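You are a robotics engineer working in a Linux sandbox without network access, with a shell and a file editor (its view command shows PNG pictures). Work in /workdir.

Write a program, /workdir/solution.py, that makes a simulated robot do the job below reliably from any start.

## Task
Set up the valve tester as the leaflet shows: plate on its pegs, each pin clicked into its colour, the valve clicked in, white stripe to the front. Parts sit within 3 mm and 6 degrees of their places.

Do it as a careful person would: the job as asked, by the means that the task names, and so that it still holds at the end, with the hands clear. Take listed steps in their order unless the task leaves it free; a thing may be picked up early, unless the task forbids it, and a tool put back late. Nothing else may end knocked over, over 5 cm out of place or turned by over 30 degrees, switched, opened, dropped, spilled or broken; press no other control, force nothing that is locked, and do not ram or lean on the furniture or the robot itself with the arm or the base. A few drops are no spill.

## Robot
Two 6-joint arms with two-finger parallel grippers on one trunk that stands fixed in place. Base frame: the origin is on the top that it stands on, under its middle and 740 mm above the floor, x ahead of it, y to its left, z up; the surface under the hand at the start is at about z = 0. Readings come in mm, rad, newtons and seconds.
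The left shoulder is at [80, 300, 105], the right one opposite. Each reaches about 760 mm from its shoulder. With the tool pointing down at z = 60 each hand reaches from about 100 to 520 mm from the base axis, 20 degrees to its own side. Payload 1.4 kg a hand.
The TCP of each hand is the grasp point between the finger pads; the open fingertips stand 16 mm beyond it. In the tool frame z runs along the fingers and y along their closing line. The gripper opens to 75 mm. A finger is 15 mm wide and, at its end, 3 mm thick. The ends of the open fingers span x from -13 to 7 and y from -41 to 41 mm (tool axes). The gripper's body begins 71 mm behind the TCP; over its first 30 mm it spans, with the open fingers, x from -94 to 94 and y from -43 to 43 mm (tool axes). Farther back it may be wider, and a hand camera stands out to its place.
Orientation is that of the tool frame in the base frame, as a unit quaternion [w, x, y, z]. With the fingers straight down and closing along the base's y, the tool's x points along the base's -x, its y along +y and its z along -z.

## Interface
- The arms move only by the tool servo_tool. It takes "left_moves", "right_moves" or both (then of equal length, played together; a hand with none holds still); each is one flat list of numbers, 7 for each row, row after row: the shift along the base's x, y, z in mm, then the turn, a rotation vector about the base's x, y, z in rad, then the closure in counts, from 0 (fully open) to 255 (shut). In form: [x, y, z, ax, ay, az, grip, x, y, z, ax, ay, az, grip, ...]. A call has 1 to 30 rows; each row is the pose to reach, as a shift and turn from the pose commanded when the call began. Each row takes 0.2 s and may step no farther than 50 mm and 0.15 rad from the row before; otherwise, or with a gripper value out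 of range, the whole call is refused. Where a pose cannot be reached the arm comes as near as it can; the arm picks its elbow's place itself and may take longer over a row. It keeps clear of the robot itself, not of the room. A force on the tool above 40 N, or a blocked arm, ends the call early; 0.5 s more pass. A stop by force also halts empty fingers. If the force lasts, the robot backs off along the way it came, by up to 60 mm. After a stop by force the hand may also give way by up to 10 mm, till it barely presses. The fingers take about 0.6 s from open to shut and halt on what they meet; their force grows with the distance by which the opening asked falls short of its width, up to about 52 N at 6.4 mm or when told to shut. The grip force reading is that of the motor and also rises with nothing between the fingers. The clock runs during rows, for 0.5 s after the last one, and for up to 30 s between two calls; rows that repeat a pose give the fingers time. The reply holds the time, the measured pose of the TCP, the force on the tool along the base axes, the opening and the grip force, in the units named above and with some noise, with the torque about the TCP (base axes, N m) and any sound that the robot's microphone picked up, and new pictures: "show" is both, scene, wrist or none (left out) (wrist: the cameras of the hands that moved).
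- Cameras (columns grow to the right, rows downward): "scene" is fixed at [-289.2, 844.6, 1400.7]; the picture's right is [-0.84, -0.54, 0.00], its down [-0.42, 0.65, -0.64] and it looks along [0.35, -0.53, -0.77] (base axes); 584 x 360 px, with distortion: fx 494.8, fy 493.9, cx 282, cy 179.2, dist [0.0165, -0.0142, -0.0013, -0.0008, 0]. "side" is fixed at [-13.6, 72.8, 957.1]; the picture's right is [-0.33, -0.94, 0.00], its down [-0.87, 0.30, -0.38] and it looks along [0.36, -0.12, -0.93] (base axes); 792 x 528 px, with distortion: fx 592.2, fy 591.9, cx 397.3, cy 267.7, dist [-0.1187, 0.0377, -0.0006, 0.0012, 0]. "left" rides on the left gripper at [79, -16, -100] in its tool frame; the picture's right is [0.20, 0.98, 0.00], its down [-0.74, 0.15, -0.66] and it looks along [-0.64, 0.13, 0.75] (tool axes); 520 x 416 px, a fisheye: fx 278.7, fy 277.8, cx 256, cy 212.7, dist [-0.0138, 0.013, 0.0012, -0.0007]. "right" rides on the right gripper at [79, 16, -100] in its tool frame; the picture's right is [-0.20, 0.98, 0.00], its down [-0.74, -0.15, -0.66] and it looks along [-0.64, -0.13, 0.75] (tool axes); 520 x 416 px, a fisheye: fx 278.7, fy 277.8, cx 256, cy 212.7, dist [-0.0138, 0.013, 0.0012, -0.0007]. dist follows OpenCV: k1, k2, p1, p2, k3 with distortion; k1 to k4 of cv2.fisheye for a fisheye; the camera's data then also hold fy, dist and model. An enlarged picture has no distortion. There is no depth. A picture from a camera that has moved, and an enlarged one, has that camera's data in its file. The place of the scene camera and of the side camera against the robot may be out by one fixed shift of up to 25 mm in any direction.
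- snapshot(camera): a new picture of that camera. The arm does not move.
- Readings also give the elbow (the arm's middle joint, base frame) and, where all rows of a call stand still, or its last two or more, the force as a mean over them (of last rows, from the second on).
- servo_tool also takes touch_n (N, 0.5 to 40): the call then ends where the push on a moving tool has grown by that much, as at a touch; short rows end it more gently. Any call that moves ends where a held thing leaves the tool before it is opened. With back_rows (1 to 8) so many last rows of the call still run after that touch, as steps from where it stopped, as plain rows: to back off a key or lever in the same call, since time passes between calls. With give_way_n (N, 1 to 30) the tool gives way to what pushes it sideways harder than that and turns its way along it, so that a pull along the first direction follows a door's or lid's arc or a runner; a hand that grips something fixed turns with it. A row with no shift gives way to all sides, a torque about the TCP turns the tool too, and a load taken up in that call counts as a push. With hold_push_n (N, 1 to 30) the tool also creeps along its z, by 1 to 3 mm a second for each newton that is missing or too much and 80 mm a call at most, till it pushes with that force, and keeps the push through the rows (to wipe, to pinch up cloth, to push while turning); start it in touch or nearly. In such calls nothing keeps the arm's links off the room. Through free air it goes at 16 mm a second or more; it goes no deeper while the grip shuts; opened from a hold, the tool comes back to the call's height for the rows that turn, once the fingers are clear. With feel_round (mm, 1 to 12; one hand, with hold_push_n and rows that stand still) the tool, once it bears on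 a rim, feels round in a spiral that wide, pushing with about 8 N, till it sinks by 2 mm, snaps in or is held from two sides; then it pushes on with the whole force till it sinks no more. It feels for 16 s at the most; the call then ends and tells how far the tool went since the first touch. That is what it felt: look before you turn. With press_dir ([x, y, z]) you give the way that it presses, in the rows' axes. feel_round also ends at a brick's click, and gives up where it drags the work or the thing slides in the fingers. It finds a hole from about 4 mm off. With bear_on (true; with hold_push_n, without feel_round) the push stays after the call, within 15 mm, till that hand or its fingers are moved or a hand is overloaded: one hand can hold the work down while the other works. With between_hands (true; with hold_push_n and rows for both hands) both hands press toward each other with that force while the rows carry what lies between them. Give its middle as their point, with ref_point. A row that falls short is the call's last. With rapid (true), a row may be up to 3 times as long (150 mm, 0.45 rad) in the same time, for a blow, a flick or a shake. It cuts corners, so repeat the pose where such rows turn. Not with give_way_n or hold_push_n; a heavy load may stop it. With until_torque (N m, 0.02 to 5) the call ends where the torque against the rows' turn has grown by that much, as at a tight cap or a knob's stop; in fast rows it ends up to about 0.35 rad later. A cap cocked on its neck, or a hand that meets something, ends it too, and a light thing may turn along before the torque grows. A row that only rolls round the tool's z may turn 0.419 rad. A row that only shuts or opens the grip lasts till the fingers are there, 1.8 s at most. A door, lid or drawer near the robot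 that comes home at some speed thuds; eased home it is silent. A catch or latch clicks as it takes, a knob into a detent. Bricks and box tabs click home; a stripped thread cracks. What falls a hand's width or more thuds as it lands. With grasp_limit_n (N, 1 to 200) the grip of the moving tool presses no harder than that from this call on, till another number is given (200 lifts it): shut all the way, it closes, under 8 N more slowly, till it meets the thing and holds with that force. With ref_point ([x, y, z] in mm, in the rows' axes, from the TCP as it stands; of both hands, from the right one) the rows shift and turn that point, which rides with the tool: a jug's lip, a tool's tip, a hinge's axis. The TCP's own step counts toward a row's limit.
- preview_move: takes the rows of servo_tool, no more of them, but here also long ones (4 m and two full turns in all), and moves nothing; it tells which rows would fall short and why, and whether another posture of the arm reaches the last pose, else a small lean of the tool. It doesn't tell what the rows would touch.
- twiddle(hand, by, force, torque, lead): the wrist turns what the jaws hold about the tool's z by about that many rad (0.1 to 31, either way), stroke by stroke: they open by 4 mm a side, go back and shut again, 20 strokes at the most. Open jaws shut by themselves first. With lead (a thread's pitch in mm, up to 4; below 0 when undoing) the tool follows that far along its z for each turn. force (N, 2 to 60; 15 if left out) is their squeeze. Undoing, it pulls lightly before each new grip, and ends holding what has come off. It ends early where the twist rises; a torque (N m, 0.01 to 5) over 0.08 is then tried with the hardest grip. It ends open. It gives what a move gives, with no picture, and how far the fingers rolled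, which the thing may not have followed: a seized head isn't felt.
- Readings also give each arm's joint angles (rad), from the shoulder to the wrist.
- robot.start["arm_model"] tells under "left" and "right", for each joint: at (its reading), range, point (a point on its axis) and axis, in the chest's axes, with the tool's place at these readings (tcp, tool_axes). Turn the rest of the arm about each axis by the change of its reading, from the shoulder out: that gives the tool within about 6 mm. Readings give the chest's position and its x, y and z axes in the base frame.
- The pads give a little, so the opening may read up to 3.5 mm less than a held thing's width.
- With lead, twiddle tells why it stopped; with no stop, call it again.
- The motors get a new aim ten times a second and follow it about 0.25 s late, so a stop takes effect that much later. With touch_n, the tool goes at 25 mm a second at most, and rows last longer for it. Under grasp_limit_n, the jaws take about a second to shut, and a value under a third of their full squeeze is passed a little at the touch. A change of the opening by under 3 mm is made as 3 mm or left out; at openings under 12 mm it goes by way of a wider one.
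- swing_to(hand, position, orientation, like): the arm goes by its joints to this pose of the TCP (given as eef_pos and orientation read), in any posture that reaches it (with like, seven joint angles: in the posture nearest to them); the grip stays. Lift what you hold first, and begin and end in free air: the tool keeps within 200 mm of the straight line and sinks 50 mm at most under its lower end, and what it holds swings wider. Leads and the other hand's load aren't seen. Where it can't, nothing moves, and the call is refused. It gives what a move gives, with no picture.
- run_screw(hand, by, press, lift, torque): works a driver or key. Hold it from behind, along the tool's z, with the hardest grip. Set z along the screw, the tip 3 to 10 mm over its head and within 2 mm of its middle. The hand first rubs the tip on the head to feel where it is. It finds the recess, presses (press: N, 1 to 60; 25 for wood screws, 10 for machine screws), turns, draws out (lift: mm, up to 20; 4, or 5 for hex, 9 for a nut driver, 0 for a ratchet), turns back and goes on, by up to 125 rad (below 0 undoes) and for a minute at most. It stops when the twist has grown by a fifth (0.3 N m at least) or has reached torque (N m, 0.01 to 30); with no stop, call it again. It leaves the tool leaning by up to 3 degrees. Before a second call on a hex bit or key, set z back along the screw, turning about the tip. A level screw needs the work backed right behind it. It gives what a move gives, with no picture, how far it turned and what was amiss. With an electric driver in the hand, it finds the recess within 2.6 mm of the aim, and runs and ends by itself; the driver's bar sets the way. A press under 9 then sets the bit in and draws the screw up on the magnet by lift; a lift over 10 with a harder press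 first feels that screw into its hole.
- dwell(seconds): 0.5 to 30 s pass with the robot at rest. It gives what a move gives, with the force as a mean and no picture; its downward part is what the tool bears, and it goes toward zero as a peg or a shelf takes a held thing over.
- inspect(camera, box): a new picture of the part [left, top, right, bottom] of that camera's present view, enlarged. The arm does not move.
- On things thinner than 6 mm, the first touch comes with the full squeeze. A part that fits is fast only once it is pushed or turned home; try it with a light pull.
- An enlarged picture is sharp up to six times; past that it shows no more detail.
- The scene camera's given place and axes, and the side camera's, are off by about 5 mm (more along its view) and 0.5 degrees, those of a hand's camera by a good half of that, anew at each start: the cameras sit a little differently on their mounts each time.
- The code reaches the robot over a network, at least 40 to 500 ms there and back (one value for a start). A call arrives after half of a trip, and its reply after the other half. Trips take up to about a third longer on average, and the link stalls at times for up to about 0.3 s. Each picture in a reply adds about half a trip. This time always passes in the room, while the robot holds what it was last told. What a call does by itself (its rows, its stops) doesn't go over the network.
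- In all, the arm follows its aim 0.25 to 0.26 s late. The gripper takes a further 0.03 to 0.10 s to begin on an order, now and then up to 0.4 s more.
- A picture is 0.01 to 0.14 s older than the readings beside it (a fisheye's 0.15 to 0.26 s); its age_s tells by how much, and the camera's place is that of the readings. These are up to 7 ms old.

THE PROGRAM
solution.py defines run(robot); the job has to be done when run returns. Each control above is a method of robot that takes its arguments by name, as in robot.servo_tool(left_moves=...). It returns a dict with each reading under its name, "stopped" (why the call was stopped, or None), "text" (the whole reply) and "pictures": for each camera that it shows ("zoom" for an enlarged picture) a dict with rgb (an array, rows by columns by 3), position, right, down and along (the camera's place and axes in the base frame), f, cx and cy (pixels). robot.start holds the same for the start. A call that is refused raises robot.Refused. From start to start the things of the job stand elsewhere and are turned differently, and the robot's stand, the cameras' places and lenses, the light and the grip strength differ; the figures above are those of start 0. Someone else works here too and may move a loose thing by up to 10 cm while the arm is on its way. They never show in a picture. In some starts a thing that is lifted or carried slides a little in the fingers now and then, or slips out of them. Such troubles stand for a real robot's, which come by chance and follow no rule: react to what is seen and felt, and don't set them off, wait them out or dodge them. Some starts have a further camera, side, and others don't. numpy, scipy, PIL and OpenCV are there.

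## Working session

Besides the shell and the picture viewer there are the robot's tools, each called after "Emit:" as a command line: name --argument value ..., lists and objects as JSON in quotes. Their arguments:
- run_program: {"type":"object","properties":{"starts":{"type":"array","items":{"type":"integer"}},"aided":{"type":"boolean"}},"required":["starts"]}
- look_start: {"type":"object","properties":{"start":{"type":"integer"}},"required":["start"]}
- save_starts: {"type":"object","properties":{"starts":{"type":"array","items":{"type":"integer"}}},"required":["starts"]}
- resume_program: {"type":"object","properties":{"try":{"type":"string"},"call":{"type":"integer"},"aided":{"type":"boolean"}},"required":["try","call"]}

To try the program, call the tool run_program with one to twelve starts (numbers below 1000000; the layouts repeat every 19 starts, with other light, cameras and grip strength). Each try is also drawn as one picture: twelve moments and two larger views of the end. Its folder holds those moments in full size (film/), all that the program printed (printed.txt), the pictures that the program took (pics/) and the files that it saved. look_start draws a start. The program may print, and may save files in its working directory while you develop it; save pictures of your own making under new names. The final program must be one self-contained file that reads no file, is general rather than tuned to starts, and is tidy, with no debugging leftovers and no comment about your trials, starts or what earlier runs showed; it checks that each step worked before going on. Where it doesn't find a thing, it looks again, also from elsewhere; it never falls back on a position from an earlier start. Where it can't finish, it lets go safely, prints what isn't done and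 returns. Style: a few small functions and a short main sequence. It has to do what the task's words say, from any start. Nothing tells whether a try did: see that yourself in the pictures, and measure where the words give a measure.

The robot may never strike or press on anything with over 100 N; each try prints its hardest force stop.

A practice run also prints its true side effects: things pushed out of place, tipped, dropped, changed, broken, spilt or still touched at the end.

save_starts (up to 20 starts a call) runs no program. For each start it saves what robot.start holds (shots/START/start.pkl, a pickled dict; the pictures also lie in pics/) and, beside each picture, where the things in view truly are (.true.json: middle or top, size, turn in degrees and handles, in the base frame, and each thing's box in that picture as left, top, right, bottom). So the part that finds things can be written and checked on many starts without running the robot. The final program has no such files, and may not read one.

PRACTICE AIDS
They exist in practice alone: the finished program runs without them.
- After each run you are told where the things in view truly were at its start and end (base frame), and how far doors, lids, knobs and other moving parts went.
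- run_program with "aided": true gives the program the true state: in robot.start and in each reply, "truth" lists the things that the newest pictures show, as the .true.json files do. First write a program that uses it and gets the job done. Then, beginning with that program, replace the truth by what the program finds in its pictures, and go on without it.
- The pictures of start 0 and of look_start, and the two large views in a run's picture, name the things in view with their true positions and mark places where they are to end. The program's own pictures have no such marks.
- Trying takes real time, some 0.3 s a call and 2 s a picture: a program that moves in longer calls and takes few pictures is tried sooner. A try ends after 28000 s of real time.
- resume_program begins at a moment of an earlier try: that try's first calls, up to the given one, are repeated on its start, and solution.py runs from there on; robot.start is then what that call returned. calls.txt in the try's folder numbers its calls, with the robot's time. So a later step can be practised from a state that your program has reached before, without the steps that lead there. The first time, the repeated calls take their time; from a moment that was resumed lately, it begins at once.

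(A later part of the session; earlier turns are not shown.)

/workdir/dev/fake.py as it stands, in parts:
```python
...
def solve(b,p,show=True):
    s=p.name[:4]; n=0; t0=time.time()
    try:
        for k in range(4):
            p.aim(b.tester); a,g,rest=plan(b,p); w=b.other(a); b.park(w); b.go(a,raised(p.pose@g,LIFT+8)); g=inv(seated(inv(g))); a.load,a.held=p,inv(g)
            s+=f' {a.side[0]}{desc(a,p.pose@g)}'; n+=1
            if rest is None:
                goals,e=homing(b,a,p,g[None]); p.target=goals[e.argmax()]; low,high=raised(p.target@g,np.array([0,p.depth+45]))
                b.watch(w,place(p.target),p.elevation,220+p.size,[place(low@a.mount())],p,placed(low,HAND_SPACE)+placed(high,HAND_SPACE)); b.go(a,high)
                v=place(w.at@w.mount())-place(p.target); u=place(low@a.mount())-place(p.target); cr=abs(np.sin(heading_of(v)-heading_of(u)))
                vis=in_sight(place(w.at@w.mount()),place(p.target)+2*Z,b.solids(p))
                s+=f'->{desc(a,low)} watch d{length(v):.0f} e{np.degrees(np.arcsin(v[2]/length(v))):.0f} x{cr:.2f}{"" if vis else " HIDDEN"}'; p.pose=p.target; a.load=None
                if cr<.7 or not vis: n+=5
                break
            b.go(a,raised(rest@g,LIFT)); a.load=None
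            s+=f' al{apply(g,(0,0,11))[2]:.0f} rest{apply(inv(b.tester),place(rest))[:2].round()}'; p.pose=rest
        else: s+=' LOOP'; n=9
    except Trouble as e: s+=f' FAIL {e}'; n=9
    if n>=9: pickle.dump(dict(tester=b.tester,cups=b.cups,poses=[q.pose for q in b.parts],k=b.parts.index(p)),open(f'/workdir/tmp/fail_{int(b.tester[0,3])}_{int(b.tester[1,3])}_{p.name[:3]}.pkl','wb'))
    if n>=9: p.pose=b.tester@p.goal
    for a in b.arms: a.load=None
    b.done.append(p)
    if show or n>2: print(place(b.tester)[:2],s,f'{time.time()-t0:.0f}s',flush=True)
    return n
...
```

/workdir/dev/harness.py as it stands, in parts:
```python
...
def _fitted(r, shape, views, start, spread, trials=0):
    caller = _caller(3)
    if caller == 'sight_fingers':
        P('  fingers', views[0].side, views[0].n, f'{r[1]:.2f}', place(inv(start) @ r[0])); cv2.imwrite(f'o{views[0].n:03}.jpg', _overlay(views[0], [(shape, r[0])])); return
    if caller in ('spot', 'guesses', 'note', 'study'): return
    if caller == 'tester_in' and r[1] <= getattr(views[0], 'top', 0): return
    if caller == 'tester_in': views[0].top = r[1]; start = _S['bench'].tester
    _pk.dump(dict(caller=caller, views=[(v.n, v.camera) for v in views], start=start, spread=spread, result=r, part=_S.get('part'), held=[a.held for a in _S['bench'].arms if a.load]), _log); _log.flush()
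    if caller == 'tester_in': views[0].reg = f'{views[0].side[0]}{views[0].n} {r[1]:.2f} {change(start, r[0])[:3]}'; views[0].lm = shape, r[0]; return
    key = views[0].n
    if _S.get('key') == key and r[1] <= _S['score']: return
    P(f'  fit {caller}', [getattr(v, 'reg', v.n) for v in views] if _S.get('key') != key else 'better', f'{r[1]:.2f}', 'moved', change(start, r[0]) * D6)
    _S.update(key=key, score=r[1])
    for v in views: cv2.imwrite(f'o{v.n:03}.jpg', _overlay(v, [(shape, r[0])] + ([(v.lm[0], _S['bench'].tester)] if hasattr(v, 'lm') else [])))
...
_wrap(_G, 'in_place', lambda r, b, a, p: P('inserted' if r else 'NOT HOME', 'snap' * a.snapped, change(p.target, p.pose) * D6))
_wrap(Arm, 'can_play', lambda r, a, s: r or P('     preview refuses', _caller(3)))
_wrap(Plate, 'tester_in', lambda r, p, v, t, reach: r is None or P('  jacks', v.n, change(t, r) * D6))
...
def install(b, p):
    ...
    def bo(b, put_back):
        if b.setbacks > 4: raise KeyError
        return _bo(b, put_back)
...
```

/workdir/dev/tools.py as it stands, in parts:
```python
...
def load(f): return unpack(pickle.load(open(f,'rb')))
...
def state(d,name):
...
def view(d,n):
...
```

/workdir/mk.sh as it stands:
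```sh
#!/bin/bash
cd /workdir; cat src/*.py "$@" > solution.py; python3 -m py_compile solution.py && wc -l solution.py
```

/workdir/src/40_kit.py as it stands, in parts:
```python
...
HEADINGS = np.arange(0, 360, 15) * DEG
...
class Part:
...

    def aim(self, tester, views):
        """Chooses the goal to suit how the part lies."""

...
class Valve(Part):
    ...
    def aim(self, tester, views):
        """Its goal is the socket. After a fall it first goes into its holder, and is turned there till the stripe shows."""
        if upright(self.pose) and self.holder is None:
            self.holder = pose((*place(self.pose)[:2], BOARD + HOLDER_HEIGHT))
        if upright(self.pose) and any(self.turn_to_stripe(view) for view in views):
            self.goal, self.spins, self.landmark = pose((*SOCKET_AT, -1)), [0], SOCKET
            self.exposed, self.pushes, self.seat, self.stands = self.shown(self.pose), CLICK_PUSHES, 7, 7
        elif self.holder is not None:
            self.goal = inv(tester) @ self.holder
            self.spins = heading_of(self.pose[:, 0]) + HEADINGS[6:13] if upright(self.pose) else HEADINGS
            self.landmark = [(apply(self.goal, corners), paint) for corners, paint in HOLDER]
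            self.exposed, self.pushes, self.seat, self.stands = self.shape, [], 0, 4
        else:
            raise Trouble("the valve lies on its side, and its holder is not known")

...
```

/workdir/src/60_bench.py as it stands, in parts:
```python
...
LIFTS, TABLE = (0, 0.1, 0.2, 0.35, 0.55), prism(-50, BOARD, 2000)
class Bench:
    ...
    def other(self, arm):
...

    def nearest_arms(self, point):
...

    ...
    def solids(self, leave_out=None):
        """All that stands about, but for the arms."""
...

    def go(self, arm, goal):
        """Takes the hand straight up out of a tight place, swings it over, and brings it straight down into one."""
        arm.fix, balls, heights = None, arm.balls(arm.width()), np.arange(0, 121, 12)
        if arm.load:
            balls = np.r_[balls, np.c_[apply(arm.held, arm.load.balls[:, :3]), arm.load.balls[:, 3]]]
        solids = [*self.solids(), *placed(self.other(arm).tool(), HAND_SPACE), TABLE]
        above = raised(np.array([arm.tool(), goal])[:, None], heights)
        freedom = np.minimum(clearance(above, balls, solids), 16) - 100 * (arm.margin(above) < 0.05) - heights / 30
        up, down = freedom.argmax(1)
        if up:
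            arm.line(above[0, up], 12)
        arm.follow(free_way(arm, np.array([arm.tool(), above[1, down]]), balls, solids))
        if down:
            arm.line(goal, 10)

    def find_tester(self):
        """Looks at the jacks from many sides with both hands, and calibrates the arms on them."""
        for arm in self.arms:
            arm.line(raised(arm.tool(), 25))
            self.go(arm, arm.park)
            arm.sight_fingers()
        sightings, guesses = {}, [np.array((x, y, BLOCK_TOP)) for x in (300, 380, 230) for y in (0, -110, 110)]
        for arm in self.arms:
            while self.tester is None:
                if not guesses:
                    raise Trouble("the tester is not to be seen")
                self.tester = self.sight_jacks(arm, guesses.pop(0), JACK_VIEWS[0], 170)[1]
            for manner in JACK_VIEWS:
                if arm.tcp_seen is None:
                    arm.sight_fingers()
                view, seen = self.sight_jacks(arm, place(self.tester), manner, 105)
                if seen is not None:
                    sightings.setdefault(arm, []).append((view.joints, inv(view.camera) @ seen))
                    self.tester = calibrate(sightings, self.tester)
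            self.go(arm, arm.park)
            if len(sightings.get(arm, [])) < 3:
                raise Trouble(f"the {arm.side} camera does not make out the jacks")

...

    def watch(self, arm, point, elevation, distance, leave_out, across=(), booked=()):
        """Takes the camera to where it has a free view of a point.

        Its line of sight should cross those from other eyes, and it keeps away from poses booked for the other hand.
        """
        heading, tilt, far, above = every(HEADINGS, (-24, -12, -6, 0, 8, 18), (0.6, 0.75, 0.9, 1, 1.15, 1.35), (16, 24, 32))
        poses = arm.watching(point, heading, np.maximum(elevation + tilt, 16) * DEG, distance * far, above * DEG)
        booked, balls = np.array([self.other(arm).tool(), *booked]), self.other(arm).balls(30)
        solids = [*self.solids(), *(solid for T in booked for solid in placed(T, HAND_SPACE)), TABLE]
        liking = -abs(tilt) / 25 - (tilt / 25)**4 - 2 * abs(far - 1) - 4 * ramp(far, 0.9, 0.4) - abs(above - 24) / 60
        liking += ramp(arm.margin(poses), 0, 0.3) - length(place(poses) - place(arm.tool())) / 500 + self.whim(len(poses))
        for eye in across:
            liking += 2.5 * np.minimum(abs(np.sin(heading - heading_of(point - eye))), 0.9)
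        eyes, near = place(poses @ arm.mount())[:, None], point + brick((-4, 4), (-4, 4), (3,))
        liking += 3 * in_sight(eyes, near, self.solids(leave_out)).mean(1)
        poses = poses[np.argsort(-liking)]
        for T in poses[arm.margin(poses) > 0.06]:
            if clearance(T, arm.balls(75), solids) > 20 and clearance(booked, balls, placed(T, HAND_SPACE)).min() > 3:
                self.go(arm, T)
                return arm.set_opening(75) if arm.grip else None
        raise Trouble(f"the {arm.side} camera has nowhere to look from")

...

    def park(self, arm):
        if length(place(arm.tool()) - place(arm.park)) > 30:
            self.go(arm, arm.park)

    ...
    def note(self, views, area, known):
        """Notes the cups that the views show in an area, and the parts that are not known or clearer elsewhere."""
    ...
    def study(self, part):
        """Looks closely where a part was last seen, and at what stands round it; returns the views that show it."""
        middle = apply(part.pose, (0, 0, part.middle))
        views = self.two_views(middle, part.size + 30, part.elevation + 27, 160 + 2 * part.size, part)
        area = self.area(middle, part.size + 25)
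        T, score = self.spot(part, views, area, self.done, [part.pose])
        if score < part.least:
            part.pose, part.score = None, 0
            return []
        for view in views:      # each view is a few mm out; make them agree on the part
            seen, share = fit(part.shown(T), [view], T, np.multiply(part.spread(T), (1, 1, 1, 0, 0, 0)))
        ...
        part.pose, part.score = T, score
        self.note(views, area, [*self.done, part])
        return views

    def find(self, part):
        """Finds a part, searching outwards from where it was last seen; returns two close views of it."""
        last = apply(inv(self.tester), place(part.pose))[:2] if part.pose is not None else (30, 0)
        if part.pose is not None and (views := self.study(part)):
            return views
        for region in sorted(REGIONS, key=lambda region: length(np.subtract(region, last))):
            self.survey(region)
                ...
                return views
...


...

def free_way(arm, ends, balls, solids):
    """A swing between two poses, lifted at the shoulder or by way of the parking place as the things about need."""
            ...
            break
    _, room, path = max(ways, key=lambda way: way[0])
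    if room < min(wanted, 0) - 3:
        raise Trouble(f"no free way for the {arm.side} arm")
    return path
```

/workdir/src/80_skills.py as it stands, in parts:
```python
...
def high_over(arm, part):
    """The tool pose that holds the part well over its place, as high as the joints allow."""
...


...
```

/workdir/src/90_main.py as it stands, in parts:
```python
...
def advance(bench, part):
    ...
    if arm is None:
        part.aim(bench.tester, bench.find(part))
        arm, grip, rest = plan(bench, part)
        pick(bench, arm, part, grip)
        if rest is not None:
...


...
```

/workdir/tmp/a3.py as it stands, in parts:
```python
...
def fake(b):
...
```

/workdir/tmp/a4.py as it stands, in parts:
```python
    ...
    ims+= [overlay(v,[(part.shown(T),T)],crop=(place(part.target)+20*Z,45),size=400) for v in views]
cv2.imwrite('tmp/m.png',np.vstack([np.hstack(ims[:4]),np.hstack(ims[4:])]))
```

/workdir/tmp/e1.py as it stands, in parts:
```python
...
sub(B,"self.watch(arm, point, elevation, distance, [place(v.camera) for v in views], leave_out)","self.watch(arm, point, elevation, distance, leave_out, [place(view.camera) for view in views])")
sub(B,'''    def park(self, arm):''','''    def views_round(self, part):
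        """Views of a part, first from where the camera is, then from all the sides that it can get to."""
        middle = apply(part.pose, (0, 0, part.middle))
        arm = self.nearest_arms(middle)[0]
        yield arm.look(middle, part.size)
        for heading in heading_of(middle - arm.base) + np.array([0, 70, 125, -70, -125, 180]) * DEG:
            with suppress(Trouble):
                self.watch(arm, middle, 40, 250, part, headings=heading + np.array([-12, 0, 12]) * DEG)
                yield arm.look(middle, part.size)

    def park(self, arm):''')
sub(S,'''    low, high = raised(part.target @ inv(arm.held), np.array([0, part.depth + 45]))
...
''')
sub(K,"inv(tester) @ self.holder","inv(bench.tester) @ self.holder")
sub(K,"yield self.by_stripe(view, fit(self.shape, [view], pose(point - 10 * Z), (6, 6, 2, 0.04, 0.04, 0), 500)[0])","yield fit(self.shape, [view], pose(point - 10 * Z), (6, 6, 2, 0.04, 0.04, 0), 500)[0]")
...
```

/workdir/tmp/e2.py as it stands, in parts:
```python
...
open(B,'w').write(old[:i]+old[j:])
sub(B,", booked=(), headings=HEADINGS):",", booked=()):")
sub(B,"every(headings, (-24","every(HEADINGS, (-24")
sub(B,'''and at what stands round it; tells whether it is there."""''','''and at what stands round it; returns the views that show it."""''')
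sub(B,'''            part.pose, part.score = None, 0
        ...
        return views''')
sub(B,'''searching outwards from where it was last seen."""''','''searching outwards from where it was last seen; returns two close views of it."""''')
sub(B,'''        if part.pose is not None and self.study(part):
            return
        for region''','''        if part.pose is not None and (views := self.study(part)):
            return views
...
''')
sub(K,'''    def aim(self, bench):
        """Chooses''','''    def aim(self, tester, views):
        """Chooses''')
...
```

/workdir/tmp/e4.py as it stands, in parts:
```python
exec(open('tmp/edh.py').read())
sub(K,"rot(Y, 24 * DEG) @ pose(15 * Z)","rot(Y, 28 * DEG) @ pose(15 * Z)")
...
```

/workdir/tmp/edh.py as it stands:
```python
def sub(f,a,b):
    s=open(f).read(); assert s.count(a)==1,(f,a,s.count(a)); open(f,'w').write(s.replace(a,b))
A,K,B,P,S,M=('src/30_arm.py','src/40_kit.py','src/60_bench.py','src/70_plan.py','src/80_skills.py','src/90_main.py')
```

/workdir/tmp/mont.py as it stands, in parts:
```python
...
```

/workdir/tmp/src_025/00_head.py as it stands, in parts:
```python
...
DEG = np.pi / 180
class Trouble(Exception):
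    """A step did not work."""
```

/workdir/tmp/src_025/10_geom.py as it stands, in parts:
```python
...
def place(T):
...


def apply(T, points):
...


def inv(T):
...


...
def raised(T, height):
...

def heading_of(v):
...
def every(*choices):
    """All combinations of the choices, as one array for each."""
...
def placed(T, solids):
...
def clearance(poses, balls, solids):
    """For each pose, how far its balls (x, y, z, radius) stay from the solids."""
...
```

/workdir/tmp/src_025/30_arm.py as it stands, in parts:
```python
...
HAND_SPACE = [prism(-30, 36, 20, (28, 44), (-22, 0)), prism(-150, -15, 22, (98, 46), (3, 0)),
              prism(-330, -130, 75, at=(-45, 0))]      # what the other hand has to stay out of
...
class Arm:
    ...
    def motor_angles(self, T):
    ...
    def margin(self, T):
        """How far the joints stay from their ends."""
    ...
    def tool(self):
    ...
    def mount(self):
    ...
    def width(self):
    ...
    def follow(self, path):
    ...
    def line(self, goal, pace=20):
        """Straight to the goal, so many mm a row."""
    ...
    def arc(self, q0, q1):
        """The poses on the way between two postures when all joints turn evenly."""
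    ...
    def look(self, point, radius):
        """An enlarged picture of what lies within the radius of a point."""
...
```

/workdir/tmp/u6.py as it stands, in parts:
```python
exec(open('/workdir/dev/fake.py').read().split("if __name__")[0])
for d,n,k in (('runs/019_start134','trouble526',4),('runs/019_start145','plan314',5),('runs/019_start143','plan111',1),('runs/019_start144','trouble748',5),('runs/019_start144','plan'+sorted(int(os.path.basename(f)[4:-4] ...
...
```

```bash
cd /workdir && grep -v "preview ref" runs/028_start219/out.txt | cut -c1-210; ls runs/028_start219/*.pkl | grep -v "/v[0-9]"
```

```text
[1 1186s] ===== valve
   [2 1190s] r n17 [-12.2 -47.   29.3]  pos [ 302.8 -263.8  216.8] F [1.8 1.  2.6] w 75.0  
[5 1194s]   STUDY valve v1 0.60 [ 364.9 -250.2   28.5] z-axis [ -0.   1. 100.] hd -116
[5 1194s]   fit turn_to_stripe [1] 0.66 moved [ 0. -0. -0. -0. -0.  0.]
[5 1194s]   fit turn_to_stripe [2] 0.59 moved [ 0.2  0.1 -0.2  0.   0.   0. ]
[5 1194s] plan valve 0.1s right tool z [ 38. -34. -86.] x [-65.  56. -51.] grip [-1.3 -4.9 91.9] rest None
[5 1194s] -- pick
   [6 1202s] r n3 [0. 0. 0.]  pos [ 352.1 -300.5  195.1] F [-2.5  1.8 -3.3] w 64.0  
[10 1210s]   fit look_again [3] 0.65 moved [ 1.2  2.9 -1.  -0.1  0.5 -0.1]
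[14 1214s]   fit look_again [4] 0.64 moved [-0.3  0.6 -0.6 -0.   0.  -0.4]
   [19 1222s] r n3 [0. 0. 0.] {'grasp_limit_n': 200} pos [ 368.1 -243.6  119.6] F [ 0.7 -0.9  0.4] w 24.8  
   [21 1226s] r n3 [0. 0. 0.] {'grasp_limit_n': 200} pos [ 368.6 -243.6  153.3] F [-1.4 -1.4 -2.7] w 24.8  
[21 1226s] -- insert
[21 1226s] TROUBLE no free way for the left arm
[21 1226s] -- back_off
   [23 1230s] l n2 [-4.5  0.5  5.6]  pos [309.1 296.3 253.6] F [ 1.8 -2.5  0.5] w 75.0  
[24 1231s] -- insert
[24 1231s] TROUBLE no free way for the left arm
[24 1231s] -- back_off
[27 1236s] -- insert
[27 1236s] TROUBLE no free way for the left arm
[27 1236s] -- back_off
[29 1240s] -- lay_down
[41 1255s] -- let_go
   [42 1256s] r n3 [0. 0. 0.]  pos [ 369.3 -243.9  119.8] F [1.9 0.1 1.7] w 61.7  
   [47 1269s] r n3 [0. 0. 0.]  pos [ 346.7 -299.7  197.7] F [0.2 0.1 2.2] w 74.8  
[50 1273s]   STUDY valve v5 0.62 [ 365.8 -249.6   27.3] z-axis [ -1.   1. 100.] hd -117
[50 1273s]   fit turn_to_stripe [5] 0.59 moved [-0.  -0.1  0.1  0.   0.  -0. ]
[50 1273s]   fit turn_to_stripe [6] 0.69 moved [-0.   0.   0.1 -0.  -0.  -0. ]
[50 1273s] plan valve 0.1s right tool z [ 16. -48. -86.] x [-27.  82. -51.] grip [-3.6 -3.6 91.9] rest None
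[50 1273s] -- pick
   [51 1280s] r n3 [0. 0. 0.]  pos [ 275.  -264.9  212.2] F [-0.2  0.   1.9] w 63.8  
[55 1288s]   fit look_again [7] 0.57 moved [2.4 2.7 0.1 0.4 0.6 0. ]
[58 1291s]   fit look_again [8] 0.60 moved [ 0.1 -0.5  0.6 -0.4  0.1 -0.5]
   [61 1295s] r n3 [0. 0. 0.] {'grasp_limit_n': 200} pos [ 373.1 -243.7  119. ] F [-0.1 -0.3  2.5] w 25.1  
   [63 1299s] r n3 [0. 0. 0.] {'grasp_limit_n': 200} pos [ 372.5 -243.2  152.8] F [-2.3 -1.6 -2.8] w 25.1  
[63 1299s] -- insert
[68 1314s] -- line_up
[72 1318s]   fit measure ['l11 0.73 [-0.1  0.5  0.4]', 'r12 0.60 [-0.4  1.8 -1.2]'] 0.50 moved [-1.  -1.1 -0.4 -0.9  0.4  0.4]
[72 1318s]      off [-0.3 -3.9 27.2 -0.8  0.3  0.9]
[76 1321s]   fit measure ['l13 0.69 [-0.6  0.6  0.3]', 'r14 0.56 [ 0.4 -0.  -0.8]'] 0.52 moved [-0.1 -0.2  0.6  0.1 -0.3  0.1]
[76 1321s]      off [ 0.1  0.3 17.4  0.3 -0.3  0.2]
[84 1331s]   fit measure ['l15 0.46 [ 0.6 -0.5 -0.6]', 'r16 0.57 [0.9 1.  1.8]'] 0.49 moved [ 1.1  0.3 -0.6 -0.1 -0.1  0.1]
[84 1331s]   fit measure better 0.49 moved [ 1.3  0.4 -0.7 -0.2  0.1 -0. ]
[84 1331s]      off [-0.2 -0.7 -2.1 -0.1  0.1 -0.2]
[84 1331s] -- let_go
   [85 1333s] r n3 [0. 0. 0.]  pos [ 368.6 -252.8  123.8] F [1.7 0.4 0.1] w 62.0  
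[89 1337s]   fit in_place [17, 18] 0.53 moved [ 1.  -1.  -2.4 -0.3 -0.1  0.2]
[89 1337s] NOT HOME  [ 1.  -1.  -2.4 -0.3 -0.1  0.2]
   [92 1349s] r n3 [0. 0. 0.]  pos [ 310.2 -237.2  174.5] F [-0.9 -1.  -3.4] w 75.0  
[95 1354s]   STUDY valve v19 0.60 [ 365.5 -248.    28.5] z-axis [  0.   1. 100.] hd 1
[95 1354s]   fit turn_to_stripe [19] 0.69 moved [-0.  0.  0. -0.  0.  0.]
[95 1354s]   fit turn_to_stripe [20] 0.60 moved [ 0.3  0.  -0.3 -0.  -0.  -0. ]
[95 1354s] plan valve 0.1s right tool z [ 33. -10. -94.] x [-91.  23. -34.] grip [-3.2  0.9 92.1] rest None
[95 1354s] -- pick
   [96 1360s] r n3 [0. 0. 0.]  pos [ 324.9 -302.5  224.4] F [ 0.6  0.6 -1.1] w 64.0  
[102 1370s]   fit look_again [21] 0.56 moved [-0.2 -0.2 -0.5 -0.3  0.   0.1]
[105 1373s]   fit look_again [22] 0.57 moved [-0.   0.6 -0.5  0.   0.  -0. ]
   [109 1378s] r n3 [0. 0. 0.] {'grasp_limit_n': 200} pos [ 368.8 -247.8  120.8] F [2.  0.1 3.6] w 24.8  
   [111 1382s] r n3 [0. 0. 0.] {'grasp_limit_n': 200} pos [ 368.8 -247.7  156.4] F [-2.  -0.3 -3.1] w 24.8  
[111 1382s] -- insert
[115 1395s] -- line_up
[120 1401s]   fit measure ['l25 0.72 [ 0.8  0.2 -0. ]', 'r26 0.53 [-0.4  0.8  1. ]'] 0.57 moved [-0.  -1.1 -1.   0.1 -0.1 -0. ]
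[120 1401s]   fit measure better 0.58 moved [ 0.1 -1.2 -1.   0.2 -0.  -0.4]
[120 1401s]      off [ 1.2 -2.5 23.3  0.3  0.1 -0.3]
[123 1403s]   fit measure ['l27 0.72 [ 0.8 -0.3 -0.1]', 'r28 0.53 [-0.7  0.3  0.8]'] 0.51 moved [-0.3 -0.5  0.5 -0.5 -0.   0.1]
[123 1403s]   fit measure better 0.52 moved [-0.4 -0.5  0.5 -0.5 -0.1  0.1]
[123 1403s]      off [ 0.7 -1.2 18.6 -0.   0.2  0. ]
[127 1408s]   fit measure ['l29 0.76 [ 0.8 -0.  -0.1]', 'r30 0.53 [ 0.1 -0.1 -0.7]'] 0.54 moved [ 0.2  0.1 -0.  -0.2 -0.   0.1]
[127 1408s]   fit measure better 0.55 moved [-0.1 -0.7  0.8  0.8 -0.4  0. ]
[127 1408s]      off [ 0.1  0.6 16.9  0.8 -0.   0.1]
[135 1417s]   fit measure ['l31 0.56 [ 0.9 -0.1  0. ]', 'r32 0.59 [0.  1.3 1.6]'] 0.50 moved [ 0.5  1.2 -1.3 -0.1  0.2 -0.2]
[135 1417s]   fit measure better 0.55 moved [ 1.   2.  -2.1 -0.8  0.6 -0.5]
[135 1417s]      off [-0.2 -0.5 -2.2 -0.9  0.3 -0.5]
[135 1417s] -- let_go
   [136 1420s] r n3 [0. 0. 0.]  pos [ 373.1 -251.9  121.7] F [3.6 0.  0.9] w 61.7  
[140 1423s]   fit in_place [33, 34] 0.48 moved [ 0.5 -0.8 -3.7 -0.2  0.2 -0.1]
[140 1423s] NOT HOME  [ 0.5 -0.8 -3.7 -0.2  0.2 -0.1]
   [143 1434s] r n3 [0. 0. 0.]  pos [ 338.2 -313.1  186. ] F [ 1.3 -0.9  2.4] w 74.8  
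[146 1438s]   STUDY valve v35 0.61 [ 367.2 -248.7   23.7] z-axis [  2.   3. 100.] hd 90
[146 1438s]   fit turn_to_stripe [35] 0.67 moved [ 0.   0.1 -0.1 -0.   0.  -0. ]
[146 1438s]   fit turn_to_stripe [36] 0.61 moved [-0.9 -0.6  0.9  0.  -0.   0. ]
[146 1438s] plan valve 0.1s right tool z [ 23. -27. -94.] x [-68.  65. -35.] grip [ 2.3  2.3 92.1] rest None
[146 1438s] -- pick
   [147 1445s] r n3 [0. 0. 0.]  pos [ 308.7 -272.6  226.7] F [ 0.1 -1.1  1.3] w 63.8  
[151 1451s]   fit look_again [37] 0.57 moved [-0.9  1.2  1.3  1.9  0.3 -0.1]
[155 1456s]   fit look_again [38] 0.56 moved [-0.2 -0.   0.5  0.  -0.1  0. ]
   [158 1460s] r n3 [0. 0. 0.] {'grasp_limit_n': 200} pos [ 371.8 -247.3  119.7] F [ 1.9 -0.6 -0.3] w 25.1  
   [159 1463s] r n8 [-0.2 -0.  38. ]  pos [ 372.5 -247.   155.6] F [ 1.2 -0.1  1. ] w 0.0 stopped in row 8 (right hand): the held thing left the tool; the commanded pose is now the measured one {'stopped in row
[159 1463s] TROUBLE the right arm stopped: stopped in row 8 (right hand): the held thing left the tool; the commanded pose is now the measured one
[159 1463s] GAVE UP valve
[159 1463s] -- back_off
[162 1469s] -- back_off
[164 1472s] end; pictures 38 cpu 43
runs/028_start219/fits.pkl
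runs/028_start219/plan146.pkl
runs/028_start219/plan5.pkl
runs/028_start219/plan50.pkl
runs/028_start219/plan95.pkl
runs/028_start219/start.pkl
runs/028_start219/trouble159.pkl
runs/028_start219/trouble21.pkl
runs/028_start219/trouble24.pkl
runs/028_start219/trouble27.pkl
```

```bash
cd /workdir && export OMP_NUM_THREADS=1 && cat > tmp/e5.py <<'E'
exec(open('tmp/edh.py').read())
sub(B,", booked=()):",", booked=(), headings=HEADINGS):")
sub(B,"every(HEADINGS, (-24","every(headings, (-24")
sub(B,'''and at what stands round it; returns the views that show it."""''','''and at what stands round it; tells whether it is there."""''')
sub(B,'''            part.pose, part.score = None, 0
            return []''','''            part.pose, part.score = None, 0
            return False''')
sub(B,'''        self.note(views, area, [*self.done, part])
        return views''','''        self.note(views, area, [*self.done, part])
        return True''')
sub(B,'''searching outwards from where it was last seen; returns two close views of it."""''','''searching outwards from where it was last seen."""''')
sub(B,'''        if part.pose is not None and (views := self.study(part)):
            return views
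        for region''','''        if part.pose is not None and self.study(part):
            return
        for region''')
sub(B,'''            if part.pose is not None and (views := self.study(part)):
                return views
''','''            if part.pose is not None and self.study(part):
                return
''')
sub(B,'''    def park(self, arm):''','''    def views_round(self, part):
        """Views of a part, first from where the camera is, then from the other sides that it can get to."""
        middle = apply(part.pose, (0, 0, part.middle))
        arm = self.nearest_arms(middle)[0]
        yield arm.look(middle, part.size)
        for side in np.array([[0, -15, 15], [90, 75, 60], [-90, -75, -60]]) * DEG:
            with suppress(Trouble):
                self.watch(arm, middle, 40, 250, part, headings=heading_of(middle - arm.base) + side)
                yield arm.look(middle, part.size)

    def park(self, arm):''')
sub(M,'''        part.aim(bench.tester, bench.find(part))
''','''        bench.find(part)
        part.aim(bench)
''')
sub(K,'''    def aim(self, tester, views):
        """Chooses''','''    def aim(self, bench):
        """Chooses''')
sub(K,'''    def aim(self, tester, views):''','''    def aim(self, bench):''')
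sub(K,"for view in views):\n            self.goal, self.spins, self.landmark","for view in bench.views_round(self)):\n            self.goal, self.spins, self.landmark")
sub(K,"inv(tester) @ self.holder","inv(bench.tester) @ self.holder")
E
python3 tmp/e5.py; cat > tmp/a5.py <<'E'
exec(open('dev/tools.py').read())
b,s=state('runs/028_start219','trouble21'); b.parts[-1].holder=s['holder']
side,goal=s['go']; arm=b.arms[0]; print(side,goal,arm.margin(goal),arm.motor_angles(goal), b.arms[1].tool(), arm.tool())
balls=arm.balls(75); sol=[*b.solids(),*placed(b.arms[1].tool(),HAND_SPACE),TABLE]
ends=np.array([arm.tool(),goal]); q0,q1=arm.motor_angles(ends)
for lift in (0,.2,.55):
    e=np.eye(6)[1]*lift; po=[q0,q0-e,q1-e,q1]
    path=np.vstack([arm.arc(a,c) for a,c in zip(po,po[1:])])
    for T in path[::2]:
        c=[clearance(T,balls,[x]) for x in sol]; print(lift,place(T).round(),round(min(c)),np.argmin(c),len(sol),sol[np.argmin(c)][1])
E
python3 tmp/a5.py
```

```text
left [[  -0.59    0.26    0.77  155.92]
 [   0.16    0.97   -0.21 -177.04]
 [  -0.79    0.     -0.61  173.13]
 [   0.      0.      0.      1.  ]] 0.2778277400910938 [-1.58  0.65  0.87  1.25  0.85  1.23] [[  -0.65    0.66    0.38  362.52]
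 [   0.57    0.75   -0.34 -241.85]
 [  -0.51   -0.01   -0.86  152.15]
 [   0.      0.      0.      1.  ]] [[ -0.86  -0.01   0.51 304.59]
 [ -0.     1.     0.01 299.8 ]
 [ -0.51   0.01  -0.86 244.34]
 [  0.     0.     0.     1.  ]]
0 [305. 300. 244.] 140 0 31 [ 0.  0. 75. 50.]
0 [323. 271. 245.] 153 0 31 [ 0.  0. 75. 50.]
0 [338. 238. 244.] 147 8 31 [100. 240. 150.   0.]
0 [350. 200. 242.] 136 8 31 [100. 240. 150.   0.]
0 [355. 157. 238.] 131 8 31 [100. 240. 150.   0.]
0 [355. 111. 233.] 111 19 31 [ 0.  0. 12.  6.]
0 [347.  63. 227.] 91 28 31 [98.  46.  67.5 22. ]
0 [331.  14. 219.] 41 28 31 [98.  46.  67.5 22. ]
0 [307. -35. 210.] -4 28 31 [98.  46.  67.5 22. ]
0 [274. -81. 201.] -32 28 31 [98.  46.  67.5 22. ]
0 [ 232. -124.  190.] -29 28 31 [98.  46.  67.5 22. ]
0 [ 183. -161.  179.] -2 28 31 [98.  46.  67.5 22. ]
0 [ 156. -177.  173.] 23 28 31 [98.  46.  67.5 22. ]
0.2 [295. 300. 259.] 141 0 31 [ 0.  0. 75. 50.]
0.2 [272. 300. 286.] 143 0 31 [ 0.  0. 75. 50.]
0.2 [290. 276. 290.] 154 0 31 [ 0.  0. 75. 50.]
0.2 [306. 247. 293.] 168 0 31 [ 0.  0. 75. 50.]
0.2 [319. 213. 295.] 183 0 31 [ 0.  0. 75. 50.]
0.2 [327. 174. 296.] 167 1 31 [  0.   0. 450.  60.]
0.2 [330. 131. 295.] 144 1 31 [  0.   0. 450.  60.]
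0.2 [325.  86. 293.] 120 1 31 [  0.   0. 450.  60.]
0.2 [314.  39. 290.] 83 29 31 [  0.   0. 100.  75.]
0.2 [293.  -9. 285.] 34 29 31 [  0.   0. 100.  75.]
0.2 [265. -55. 280.] -10 29 31 [  0.   0. 100.  75.]
0.2 [227. -98. 273.] -16 29 31 [  0.   0. 100.  75.]
0.2 [ 182. -137.  266.] 2 1 31 [  0.   0. 450.  60.]
0.2 [ 156. -162.  240.] 13 1 31 [  0.   0. 450.  60.]
0.2 [ 156. -173.  196.] 23 28 31 [98.  46.  67.5 22. ]
0.55 [294. 300. 259.] 141 0 31 [ 0.  0. 75. 50.]
0.55 [271. 300. 287.] 143 0 31 [ 0.  0. 75. 50.]
0.55 [244. 300. 312.] 147 0 31 [ 0.  0. 75. 50.]
0.55 [214. 299. 332.] 148 0 31 [ 0.  0. 75. 50.]
0.55 [206. 293. 346.] 154 0 31 [ 0.  0. 75. 50.]
0.55 [222. 278. 356.] 167 0 31 [ 0.  0. 75. 50.]
0.55 [237. 257. 365.] 179 0 31 [ 0.  0. 75. 50.]
0.55 [251. 232. 374.] 167 1 31 [  0.   0. 450.  60.]
0.55 [261. 201. 381.] 147 1 31 [  0.   0. 450.  60.]
0.55 [267. 167. 387.] 123 1 31 [  0.   0. 450.  60.]
0.55 [267. 128. 392.] 96 1 31 [  0.   0. 450.  60.]
0.55 [261.  87. 396.] 66 1 31 [  0.   0. 450.  60.]
0.55 [247.  45. 399.] 34 1 31 [  0.   0. 450.  60.]
0.55 [225.   3. 400.] 3 1 31 [  0.   0. 450.  60.]
0.55 [195. -37. 401.] -21 1 31 [  0.   0. 450.  60.]
0.55 [157. -74. 400.] -47 1 31 [  0.   0. 450.  60.]
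0.55 [ 157. -102.  363.] -65 1 31 [  0.   0. 450.  60.]
0.55 [ 156. -126.  324.] -46 1 31 [  0.   0. 450.  60.]
0.55 [ 156. -146.  283.] -16 1 31 [  0.   0. 450.  60.]
0.55 [ 156. -162.  240.] 13 1 31 [  0.   0. 450.  60.]
0.55 [ 156. -173.  196.] 23 28 31 [98.  46.  67.5 22. ]
```

```bash
cd /workdir && export OMP_NUM_THREADS=1 && cat > tmp/e6.py <<'E'
exec(open('tmp/edh.py').read())
old=open(B).read(); i=old.index('    def go(self'); j=old.index('    def find_tester')
open(B,'w').write(old[:i]+'''    def route(self, arm, goal):
        """The swing between poses over the hand and over the goal, where these are in tight places; or None."""
        balls, heights = arm.balls(arm.width()), np.arange(0, 121, 12)
        if arm.load:
            balls = np.r_[balls, np.c_[apply(arm.held, arm.load.balls[:, :3]), arm.load.balls[:, 3]]]
        solids = [*self.solids(), *placed(self.other(arm).tool(), HAND_SPACE), TABLE]
        above = raised(np.array([arm.tool(), goal])[:, None], heights)
        freedom = np.minimum(clearance(above, balls, solids), 16) - 100 * (arm.margin(above) < 0.05) - heights / 30
        return free_swing(arm, above[(0, 1), freedom.argmax(1)], balls, solids)

    def go(self, arm, goal):
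        arm.fix = None
        swing = self.route(arm, goal)
        if swing is None:
            raise Trouble(f"no free way for the {arm.side} arm")
        if not np.allclose(swing[0], arm.tool()):
            arm.line(swing[0], 12)
        arm.follow(swing[1:])
        if not np.allclose(swing[-1], goal):
            arm.line(goal, 10)

'''+old[j:])
sub(B,'''            if clearance(T, arm.balls(75), solids) > 20 and clearance(booked, balls, placed(T, HAND_SPACE)).min() > 3:
''','''            apart = clearance(booked, balls, placed(T, HAND_SPACE)).min() > 3
            if apart and clearance(T, arm.balls(75), solids) > 20 and self.route(arm, T) is not None:
''')
sub(B,"def free_way(arm","def free_swing(arm")
sub(B,'''    if room < min(wanted, 0) - 3:
        raise Trouble(f"no free way for the {arm.side} arm")
    return path
''','''    return np.r_[ends[:1], path] if room > min(wanted, 0) - 3 else None

''')
s=open('dev/fake.py').read()
s=s.replace("p.aim(b.tester);","p.turn_to_stripe=lambda v: True; b.views_round=lambda p:[0]; p.aim(b);")
s=s.replace("low,high=raised(p.target@g,np.array([0,p.depth+45]))","low,high=p.target@g,high_over(a,p)")
s=s.replace("[place(low@a.mount())],p,placed(low,HAND_SPACE)+placed(high,HAND_SPACE))","p,[place(low@a.mount())],(low,high))")
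open('dev/fake.py','w').write(s)
E
python3 tmp/e6.py; (time python3 dev/fake.py 280 1 > tmp/f1.txt 2>&1 &  python3 dev/fake.py 380 2 > tmp/f2.txt 2>&1; wait); cat tmp/f1.txt tmp/f2.txt | cut -c1-250
```

```text
[243.  75.] red  r[t40 h33 m0.31] al-5 rest[  45. -260.] r[t-33 h-75 m0.60] FAIL the left camera has nowhere to look from 4s
[243.  75.] blac r[t25 h90 m0.55]->[t25 h105 m0.54] watch d288 e19 x0.61 1s
[[1, 1, 2, 2, 2, 1, 1], [1, 2, 2, 1, 2, 1, 1], [1, 2, 1, 2, 1, 1, 1], [1, 2, 9, 2, 1, 6, 1]]
[[1, 2, 2, 2, 1, 1, 1], [1, 1, 1, 2, 1, 2, 1], [1, 1, 2, 2, 2, 1, 1], [1, 2, 1, 2, 2, 1, 1]]
real	1m1.447s
user	0m57.911s
sys	0m2.574s
```

```bash
cd /workdir && export OMP_NUM_THREADS=1 && sed -i 's/if b.setbacks > 4: raise KeyError/if b.setbacks > 7: raise KeyError/' dev/harness.py && sed -i "s/if caller in ('spot', 'guesses', 'note', 'study'): return/if caller in ('spot', 'guesses', 'note', 'study', 'turn_to_stripe'): return/" dev/harness.py && sed -i "s/^_wrap(Arm, 'can_play'/_wrap(Valve, 'turn_to_stripe', lambda r, p, v: P('  stripe', v.n, r, np.degrees(heading_of(p.pose[:, 0])).round(), 'from', np.degrees(heading_of(place(p.pose) - place(v.camera))).round()))\n&/" dev/harness.py && python3 dev/resume.py 025_start219 plan762
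```

```text
1484 solution.py
```

Emit:
resume_program --try "025_start219" --call 762

```text
start 219: the program ran to its end; ended at 1634 s after 234 calls; force stops 0; side effects: none; picture: runs/029_start219/film.png
truly, at the start (base frame, mm): punched test plate middle [307.0, 237.0, 21.0], turned -86.0 degrees; red pin middle [257.0, -243.0, 17.0], turned 128.0 degrees; blue pin middle [276.0, -284.0, 17.0], turned -32.0 degrees; black pin middle [242.0, -305.0, 34.0], turned -90.0 degrees; green pin middle [242.0, -205.0, 34.0], turned -90.0 degrees; yellow pin middle [292.0, -230.0, 34.0], turned -90.0 degrees; red based valve middle [372.0, -250.0, 67.0], turned -65.0 degrees; card valve tester middle [312.0, -25.0, 58.0], turned -90.0 degrees; blue job board middle [307.0, -25.0, 16.0], turned -90.0 degrees; valve tester leaflet middle [563.0, -28.0, 133.0], turned -91.0 degrees
truly, at the end (base frame, mm): punched test plate middle [274.0, -25.0, 105.0], turned -90.0 degrees; red pin middle [300.0, 40.0, 101.0], turned -145.0 degrees; blue pin middle [248.0, 14.0, 101.0], turned -47.0 degrees; black pin middle [248.0, -38.0, 101.0], turned -89.0 degrees; green pin middle [300.0, -64.0, 101.0], turned -90.0 degrees; yellow pin middle [248.0, -90.0, 101.0], turned -74.0 degrees; red based valve middle [373.0, -249.0, 67.0], turned -30.0 degrees; card valve tester middle [312.0, -25.0, 58.0], turned -90.0 degrees; blue job board middle [307.0, -25.0, 16.0], turned -90.0 degrees; valve tester leaflet middle [564.0, -27.0, 133.0], turned -91.0 degrees
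Setback: the left camera does not make out the place of the valve.
Setback: the left camera does not make out the place of the valve.
Setback: the left camera does not make out the place of the valve.
Setback: the left camera does not make out the place of the valve.
Setback: the left camera does not make out the place of the valve.
Setback: the left camera does not make out the place of the valve.
Setback: the left camera does not make out the place of the valve.
```

```bash
cd /workdir && grep -v "preview ref" runs/029_start219/out.txt | cut -c1-210 | grep -v "^   \[" | head -90
```

```text
[1 1186s] ===== valve
[5 1194s]   STUDY valve v1 0.59 [ 365.1 -249.9   28.3] z-axis [  0.   1. 100.] hd -115
[6 1194s]   stripe 3 False -115.0 from 44.0
[8 1201s]   stripe 4 False -115.0 from 25.0
[10 1205s]   stripe 5 True 101.0 from 69.0
[10 1205s] plan valve 0.1s right tool z [  4.  63. -77.] x [ -5. -77. -64.] grip [-6.6  1.8 91.1] rest None
[10 1205s] -- pick
[15 1211s]   fit look_again [6] 0.62 moved [ 2.   1.7 -0.6  0.6 -0.2 -0.4]
[20 1218s]   fit look_again [7] 0.71 moved [ 0.4 -0.6 -0.7  0.2 -0.4 -0. ]
[25 1226s] -- insert
[27 1231s] TROUBLE the left camera does not make out the place of the valve
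[27 1231s] -- back_off
[30 1240s] -- insert
[32 1245s] TROUBLE the left camera does not make out the place of the valve
[32 1245s] -- back_off
[35 1255s] -- insert
[37 1259s] TROUBLE the left camera does not make out the place of the valve
[37 1259s] -- back_off
[39 1268s] -- lay_down
[47 1277s] -- let_go
[56 1296s]   STUDY valve v11 0.61 [ 366.5 -247.    29.3] z-axis [ -0.   1. 100.] hd -0
[57 1296s]   stripe 13 False -0.0 from -30.0
[59 1305s]   stripe 14 False -0.0 from -5.0
[61 1311s]   stripe 15 True 101.0 from 70.0
[61 1311s] plan valve 0.1s right tool z [  5.  64. -77.] x [ -6. -77. -64.] grip [-6.6  1.8 91.1] rest None
[61 1311s] -- pick
[66 1318s]   fit look_again [16] 0.64 moved [ 0.9 -0.9 -1.6  0.8 -0.4  0.5]
[69 1321s]   fit look_again [17] 0.70 moved [ 2.  -1.  -1.8  0.3 -0.1 -0.4]
[75 1330s] -- insert
[77 1335s] TROUBLE the left camera does not make out the place of the valve
[77 1335s] -- back_off
[80 1344s] -- insert
[82 1349s] TROUBLE the left camera does not make out the place of the valve
[82 1349s] -- back_off
[85 1358s] -- insert
[87 1363s] TROUBLE the left camera does not make out the place of the valve
[87 1363s] -- back_off
[89 1371s] -- lay_down
[94 1378s]      blocked at [ 1.   5.4 13.7]
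[97 1382s]      blocked at [ 1.4  6.2 23.3]
[97 1382s] -- let_go
[106 1403s]   STUDY valve v21 0.52 [ 379.9 -233.9   34.7] z-axis [87. 49. -7.] hd 29
[106 1403s] plan valve 0.5s right tool z [ 24.  13. -96.] x [-84. -47. -28.] grip [-7.1  0.   7.4] rest [ 415.3 -256.9   27. ]
[106 1403s] -- pick
[112 1417s]   fit look_again [23] 0.40 moved [-0.7  1.7 -0.4 -0.3  0.6  0.5]
[115 1420s]   fit look_again [24] 0.42 moved [ 0.3  0.9 -0.2 -0.1  0.1 -0.6]
[120 1430s] -- lay_down
[135 1453s] -- let_go
[145 1475s]   STUDY valve v25 0.58 [ 415.5 -252.8   26.1] z-axis [   1. -100.   10.] hd -90
[145 1475s] plan valve 0.1s right tool z [  0.  41. -91.] x [-1. 91. 41.] grip [-6.9  0.  60. ] rest None
[145 1475s] -- pick
[151 1488s]   fit look_again [27] 0.50 moved [ 1.9  3.6 -0.3 -0.   0.1  0.6]
[154 1491s]   fit look_again [28] 0.54 moved [-0.5  1.2  0.   0.  -0.  -0.4]
[159 1502s] -- insert
[164 1517s] -- line_up
[168 1522s]   fit measure ['l31 0.76 [0.4 0.5 0.4]', 'r32 0.85 [ 0.6  0.3 -0.6]'] 0.59 moved [-1.7  0.6  0.1 -0.6  0.1  0.3]
[168 1522s]   fit measure better 0.62 moved [-1.9  0.8  0.1 -0.7  0.1  0.4]
[168 1522s]      off [-3.2 -1.5 27.9 -0.9  0.3  0.1]
[172 1526s]   fit measure ['l33 0.66 [0.1 0.4 0.2]', 'r34 0.78 [-0.3 -1.7 -0.1]'] 0.58 moved [-0.2 -0.3  0.4  0.2  0.6  0. ]
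[172 1526s]   fit measure better 0.59 moved [-0.2 -0.3  0.5  0.4  0.9 -0. ]
[172 1526s]      off [-0.2  1.8 18.6  0.7  0.6 -0.1]
[176 1530s]   fit measure ['l35 0.65 [0.1 0.6 0.4]', 'r36 0.78 [ 0.7  0.4 -0.8]'] 0.58 moved [ 0.   0.4 -0.5 -0.2 -0.2  0.1]
[176 1530s]   fit measure better 0.61 moved [ 0.   0.5 -0.7 -0.5 -0.6  0.1]
[176 1530s]      off [ 0.7 -0.7 17.  -0.5 -0.6  0.2]
[185 1541s]   fit measure ['l37 0.43 [-0.   0.6  0.2]', 'r38 0.52 [ 1.1 -0.6  0.6]'] 0.52 moved [-0.7  0.2 -1.2 -0.1  1.4  0.2]
[185 1541s]   fit measure better 0.60 moved [ 0.3 -0.3  0.2  1.4  4.6  0.1]
[185 1541s]      off [-0.2  0.3  0.3  1.5  4.1 -0.4]
[185 1541s] -- let_go
[190 1548s]   fit in_place [39, 40] 0.53 moved [ 0.6  1.   0.3 -0.5 -0.2 -0. ]
[190 1548s] NOT HOME  [ 0.6  1.   0.3 -0.5 -0.2 -0. ]
[196 1567s]   STUDY valve v41 0.61 [ 365.  -248.    28.6] z-axis [  0.   1. 100.] hd 0
[197 1567s]   stripe 43 False 0.0 from -14.0
[199 1574s]   stripe 44 False 0.0 from 9.0
[201 1580s]   stripe 45 True 61.0 from 70.0
[201 1580s] plan valve 0.1s right tool z [ 44.  46. -77.] x [-53. -56. -64.] grip [-6.6  1.8 91.1] rest None
[201 1580s] -- pick
[206 1587s]   fit look_again [46] 0.60 moved [-0.2  1.1 -1.4  0.8 -0.6 -1. ]
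[208 1589s]   fit look_again [47] 0.68 moved [ 0.7 -1.1 -1.  -0.1 -0.1 -0.2]
[213 1597s] -- insert
[215 1602s] TROUBLE the left camera does not make out the place of the valve
[215 1602s] GAVE UP valve
[215 1602s] -- back_off
[217 1610s] -- lay_down
[227 1623s] -- let_go
[232 1632s] -- back_off
[234 1634s] end; pictures 48 cpu 53
```

```bash
cd /workdir && export OMP_NUM_THREADS=1 && cat > tmp/a1.py <<'E'
exec(open('dev/tools.py').read())
d=sys.argv[1]
ims=[]
for n in map(int,sys.argv[2:]):
    v=view(d,n); im=v.rgb.astype(np.uint8)[...,::-1].copy(); im=cv2.resize(im,(420,420)); cv2.putText(im,str(n),(5,20),0,.7,(0,255,255),2); ims.append(im); print(n,v.side,place(v.camera))
while len(ims)%4: ims.append(0*ims[0])
cv2.imwrite('tmp/m.png',np.vstack([np.hstack(ims[i:i+4]) for i in range(0,len(ims),4)]))
E
python3 tmp/a1.py runs/029_start219 5 8 9 10 18 19 20 48; grep -n -A14 "1371s\] -- lay_down" runs/029_start219/out.txt | cut -c1-200
```

```text
5 right [ 301.84 -413.09  196.3 ]
8 left [348.7  162.73 203.46]
9 left [346.56 165.29 202.56]
10 left [349.01 174.46 171.35]
18 left [349.71 175.8  174.78]
19 left [348.37 214.56 183.83]
20 left [348.87 214.22 183.56]
48 left [346.73 174.7  173.25]
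49:[89 1371s] -- lay_down
50-[94 1378s]      blocked at [ 1.   5.4 13.7]
51-[97 1382s]      blocked at [ 1.4  6.2 23.3]
52-[97 1382s] -- let_go
53-   [98 1384s] r n3 [0. 0. 0.]  pos [ 377.9 -255.3  140.4] F [ 1.6 -0.6  2. ] w 57.3  
54-   [103 1397s] r n3 [0. 0. 0.]  pos [ 307.7 -304.6  211.5] F [-0.6  1.   2.2] w 75.0  
55-[106 1403s]   STUDY valve v21 0.52 [ 379.9 -233.9   34.7] z-axis [87. 49. -7.] hd 29
56-[106 1403s] plan valve 0.5s right tool z [ 24.  13. -96.] x [-84. -47. -28.] grip [-7.1  0.   7.4] rest [ 415.3 -256.9   27. ]
57-[106 1403s] -- pick
58-   [107 1410s] r n3 [0. 0. 0.]  pos [ 329.1 -236.3  221.8] F [-0.5 -1.7 -2.6] w 64.0  
59-[112 1417s]   fit look_again [23] 0.40 moved [-0.7  1.7 -0.4 -0.3  0.6  0.5]
60-[115 1420s]   fit look_again [24] 0.42 moved [ 0.3  0.9 -0.2 -0.1  0.1 -0.6]
61-   [118 1427s] r n3 [0. 0. 0.] {'grasp_limit_n': 20} pos [ 393.7 -229.9   41.3] F [-4.1 -1.7  0. ] w 31.2  
62-   [120 1430s] r n3 [0. 0. 0.] {'grasp_limit_n': 200} pos [ 392.  -230.7   67.2] F [-0.5 -0.6 -2.6] w 30.8  
63-[120 1430s] -- lay_down
```

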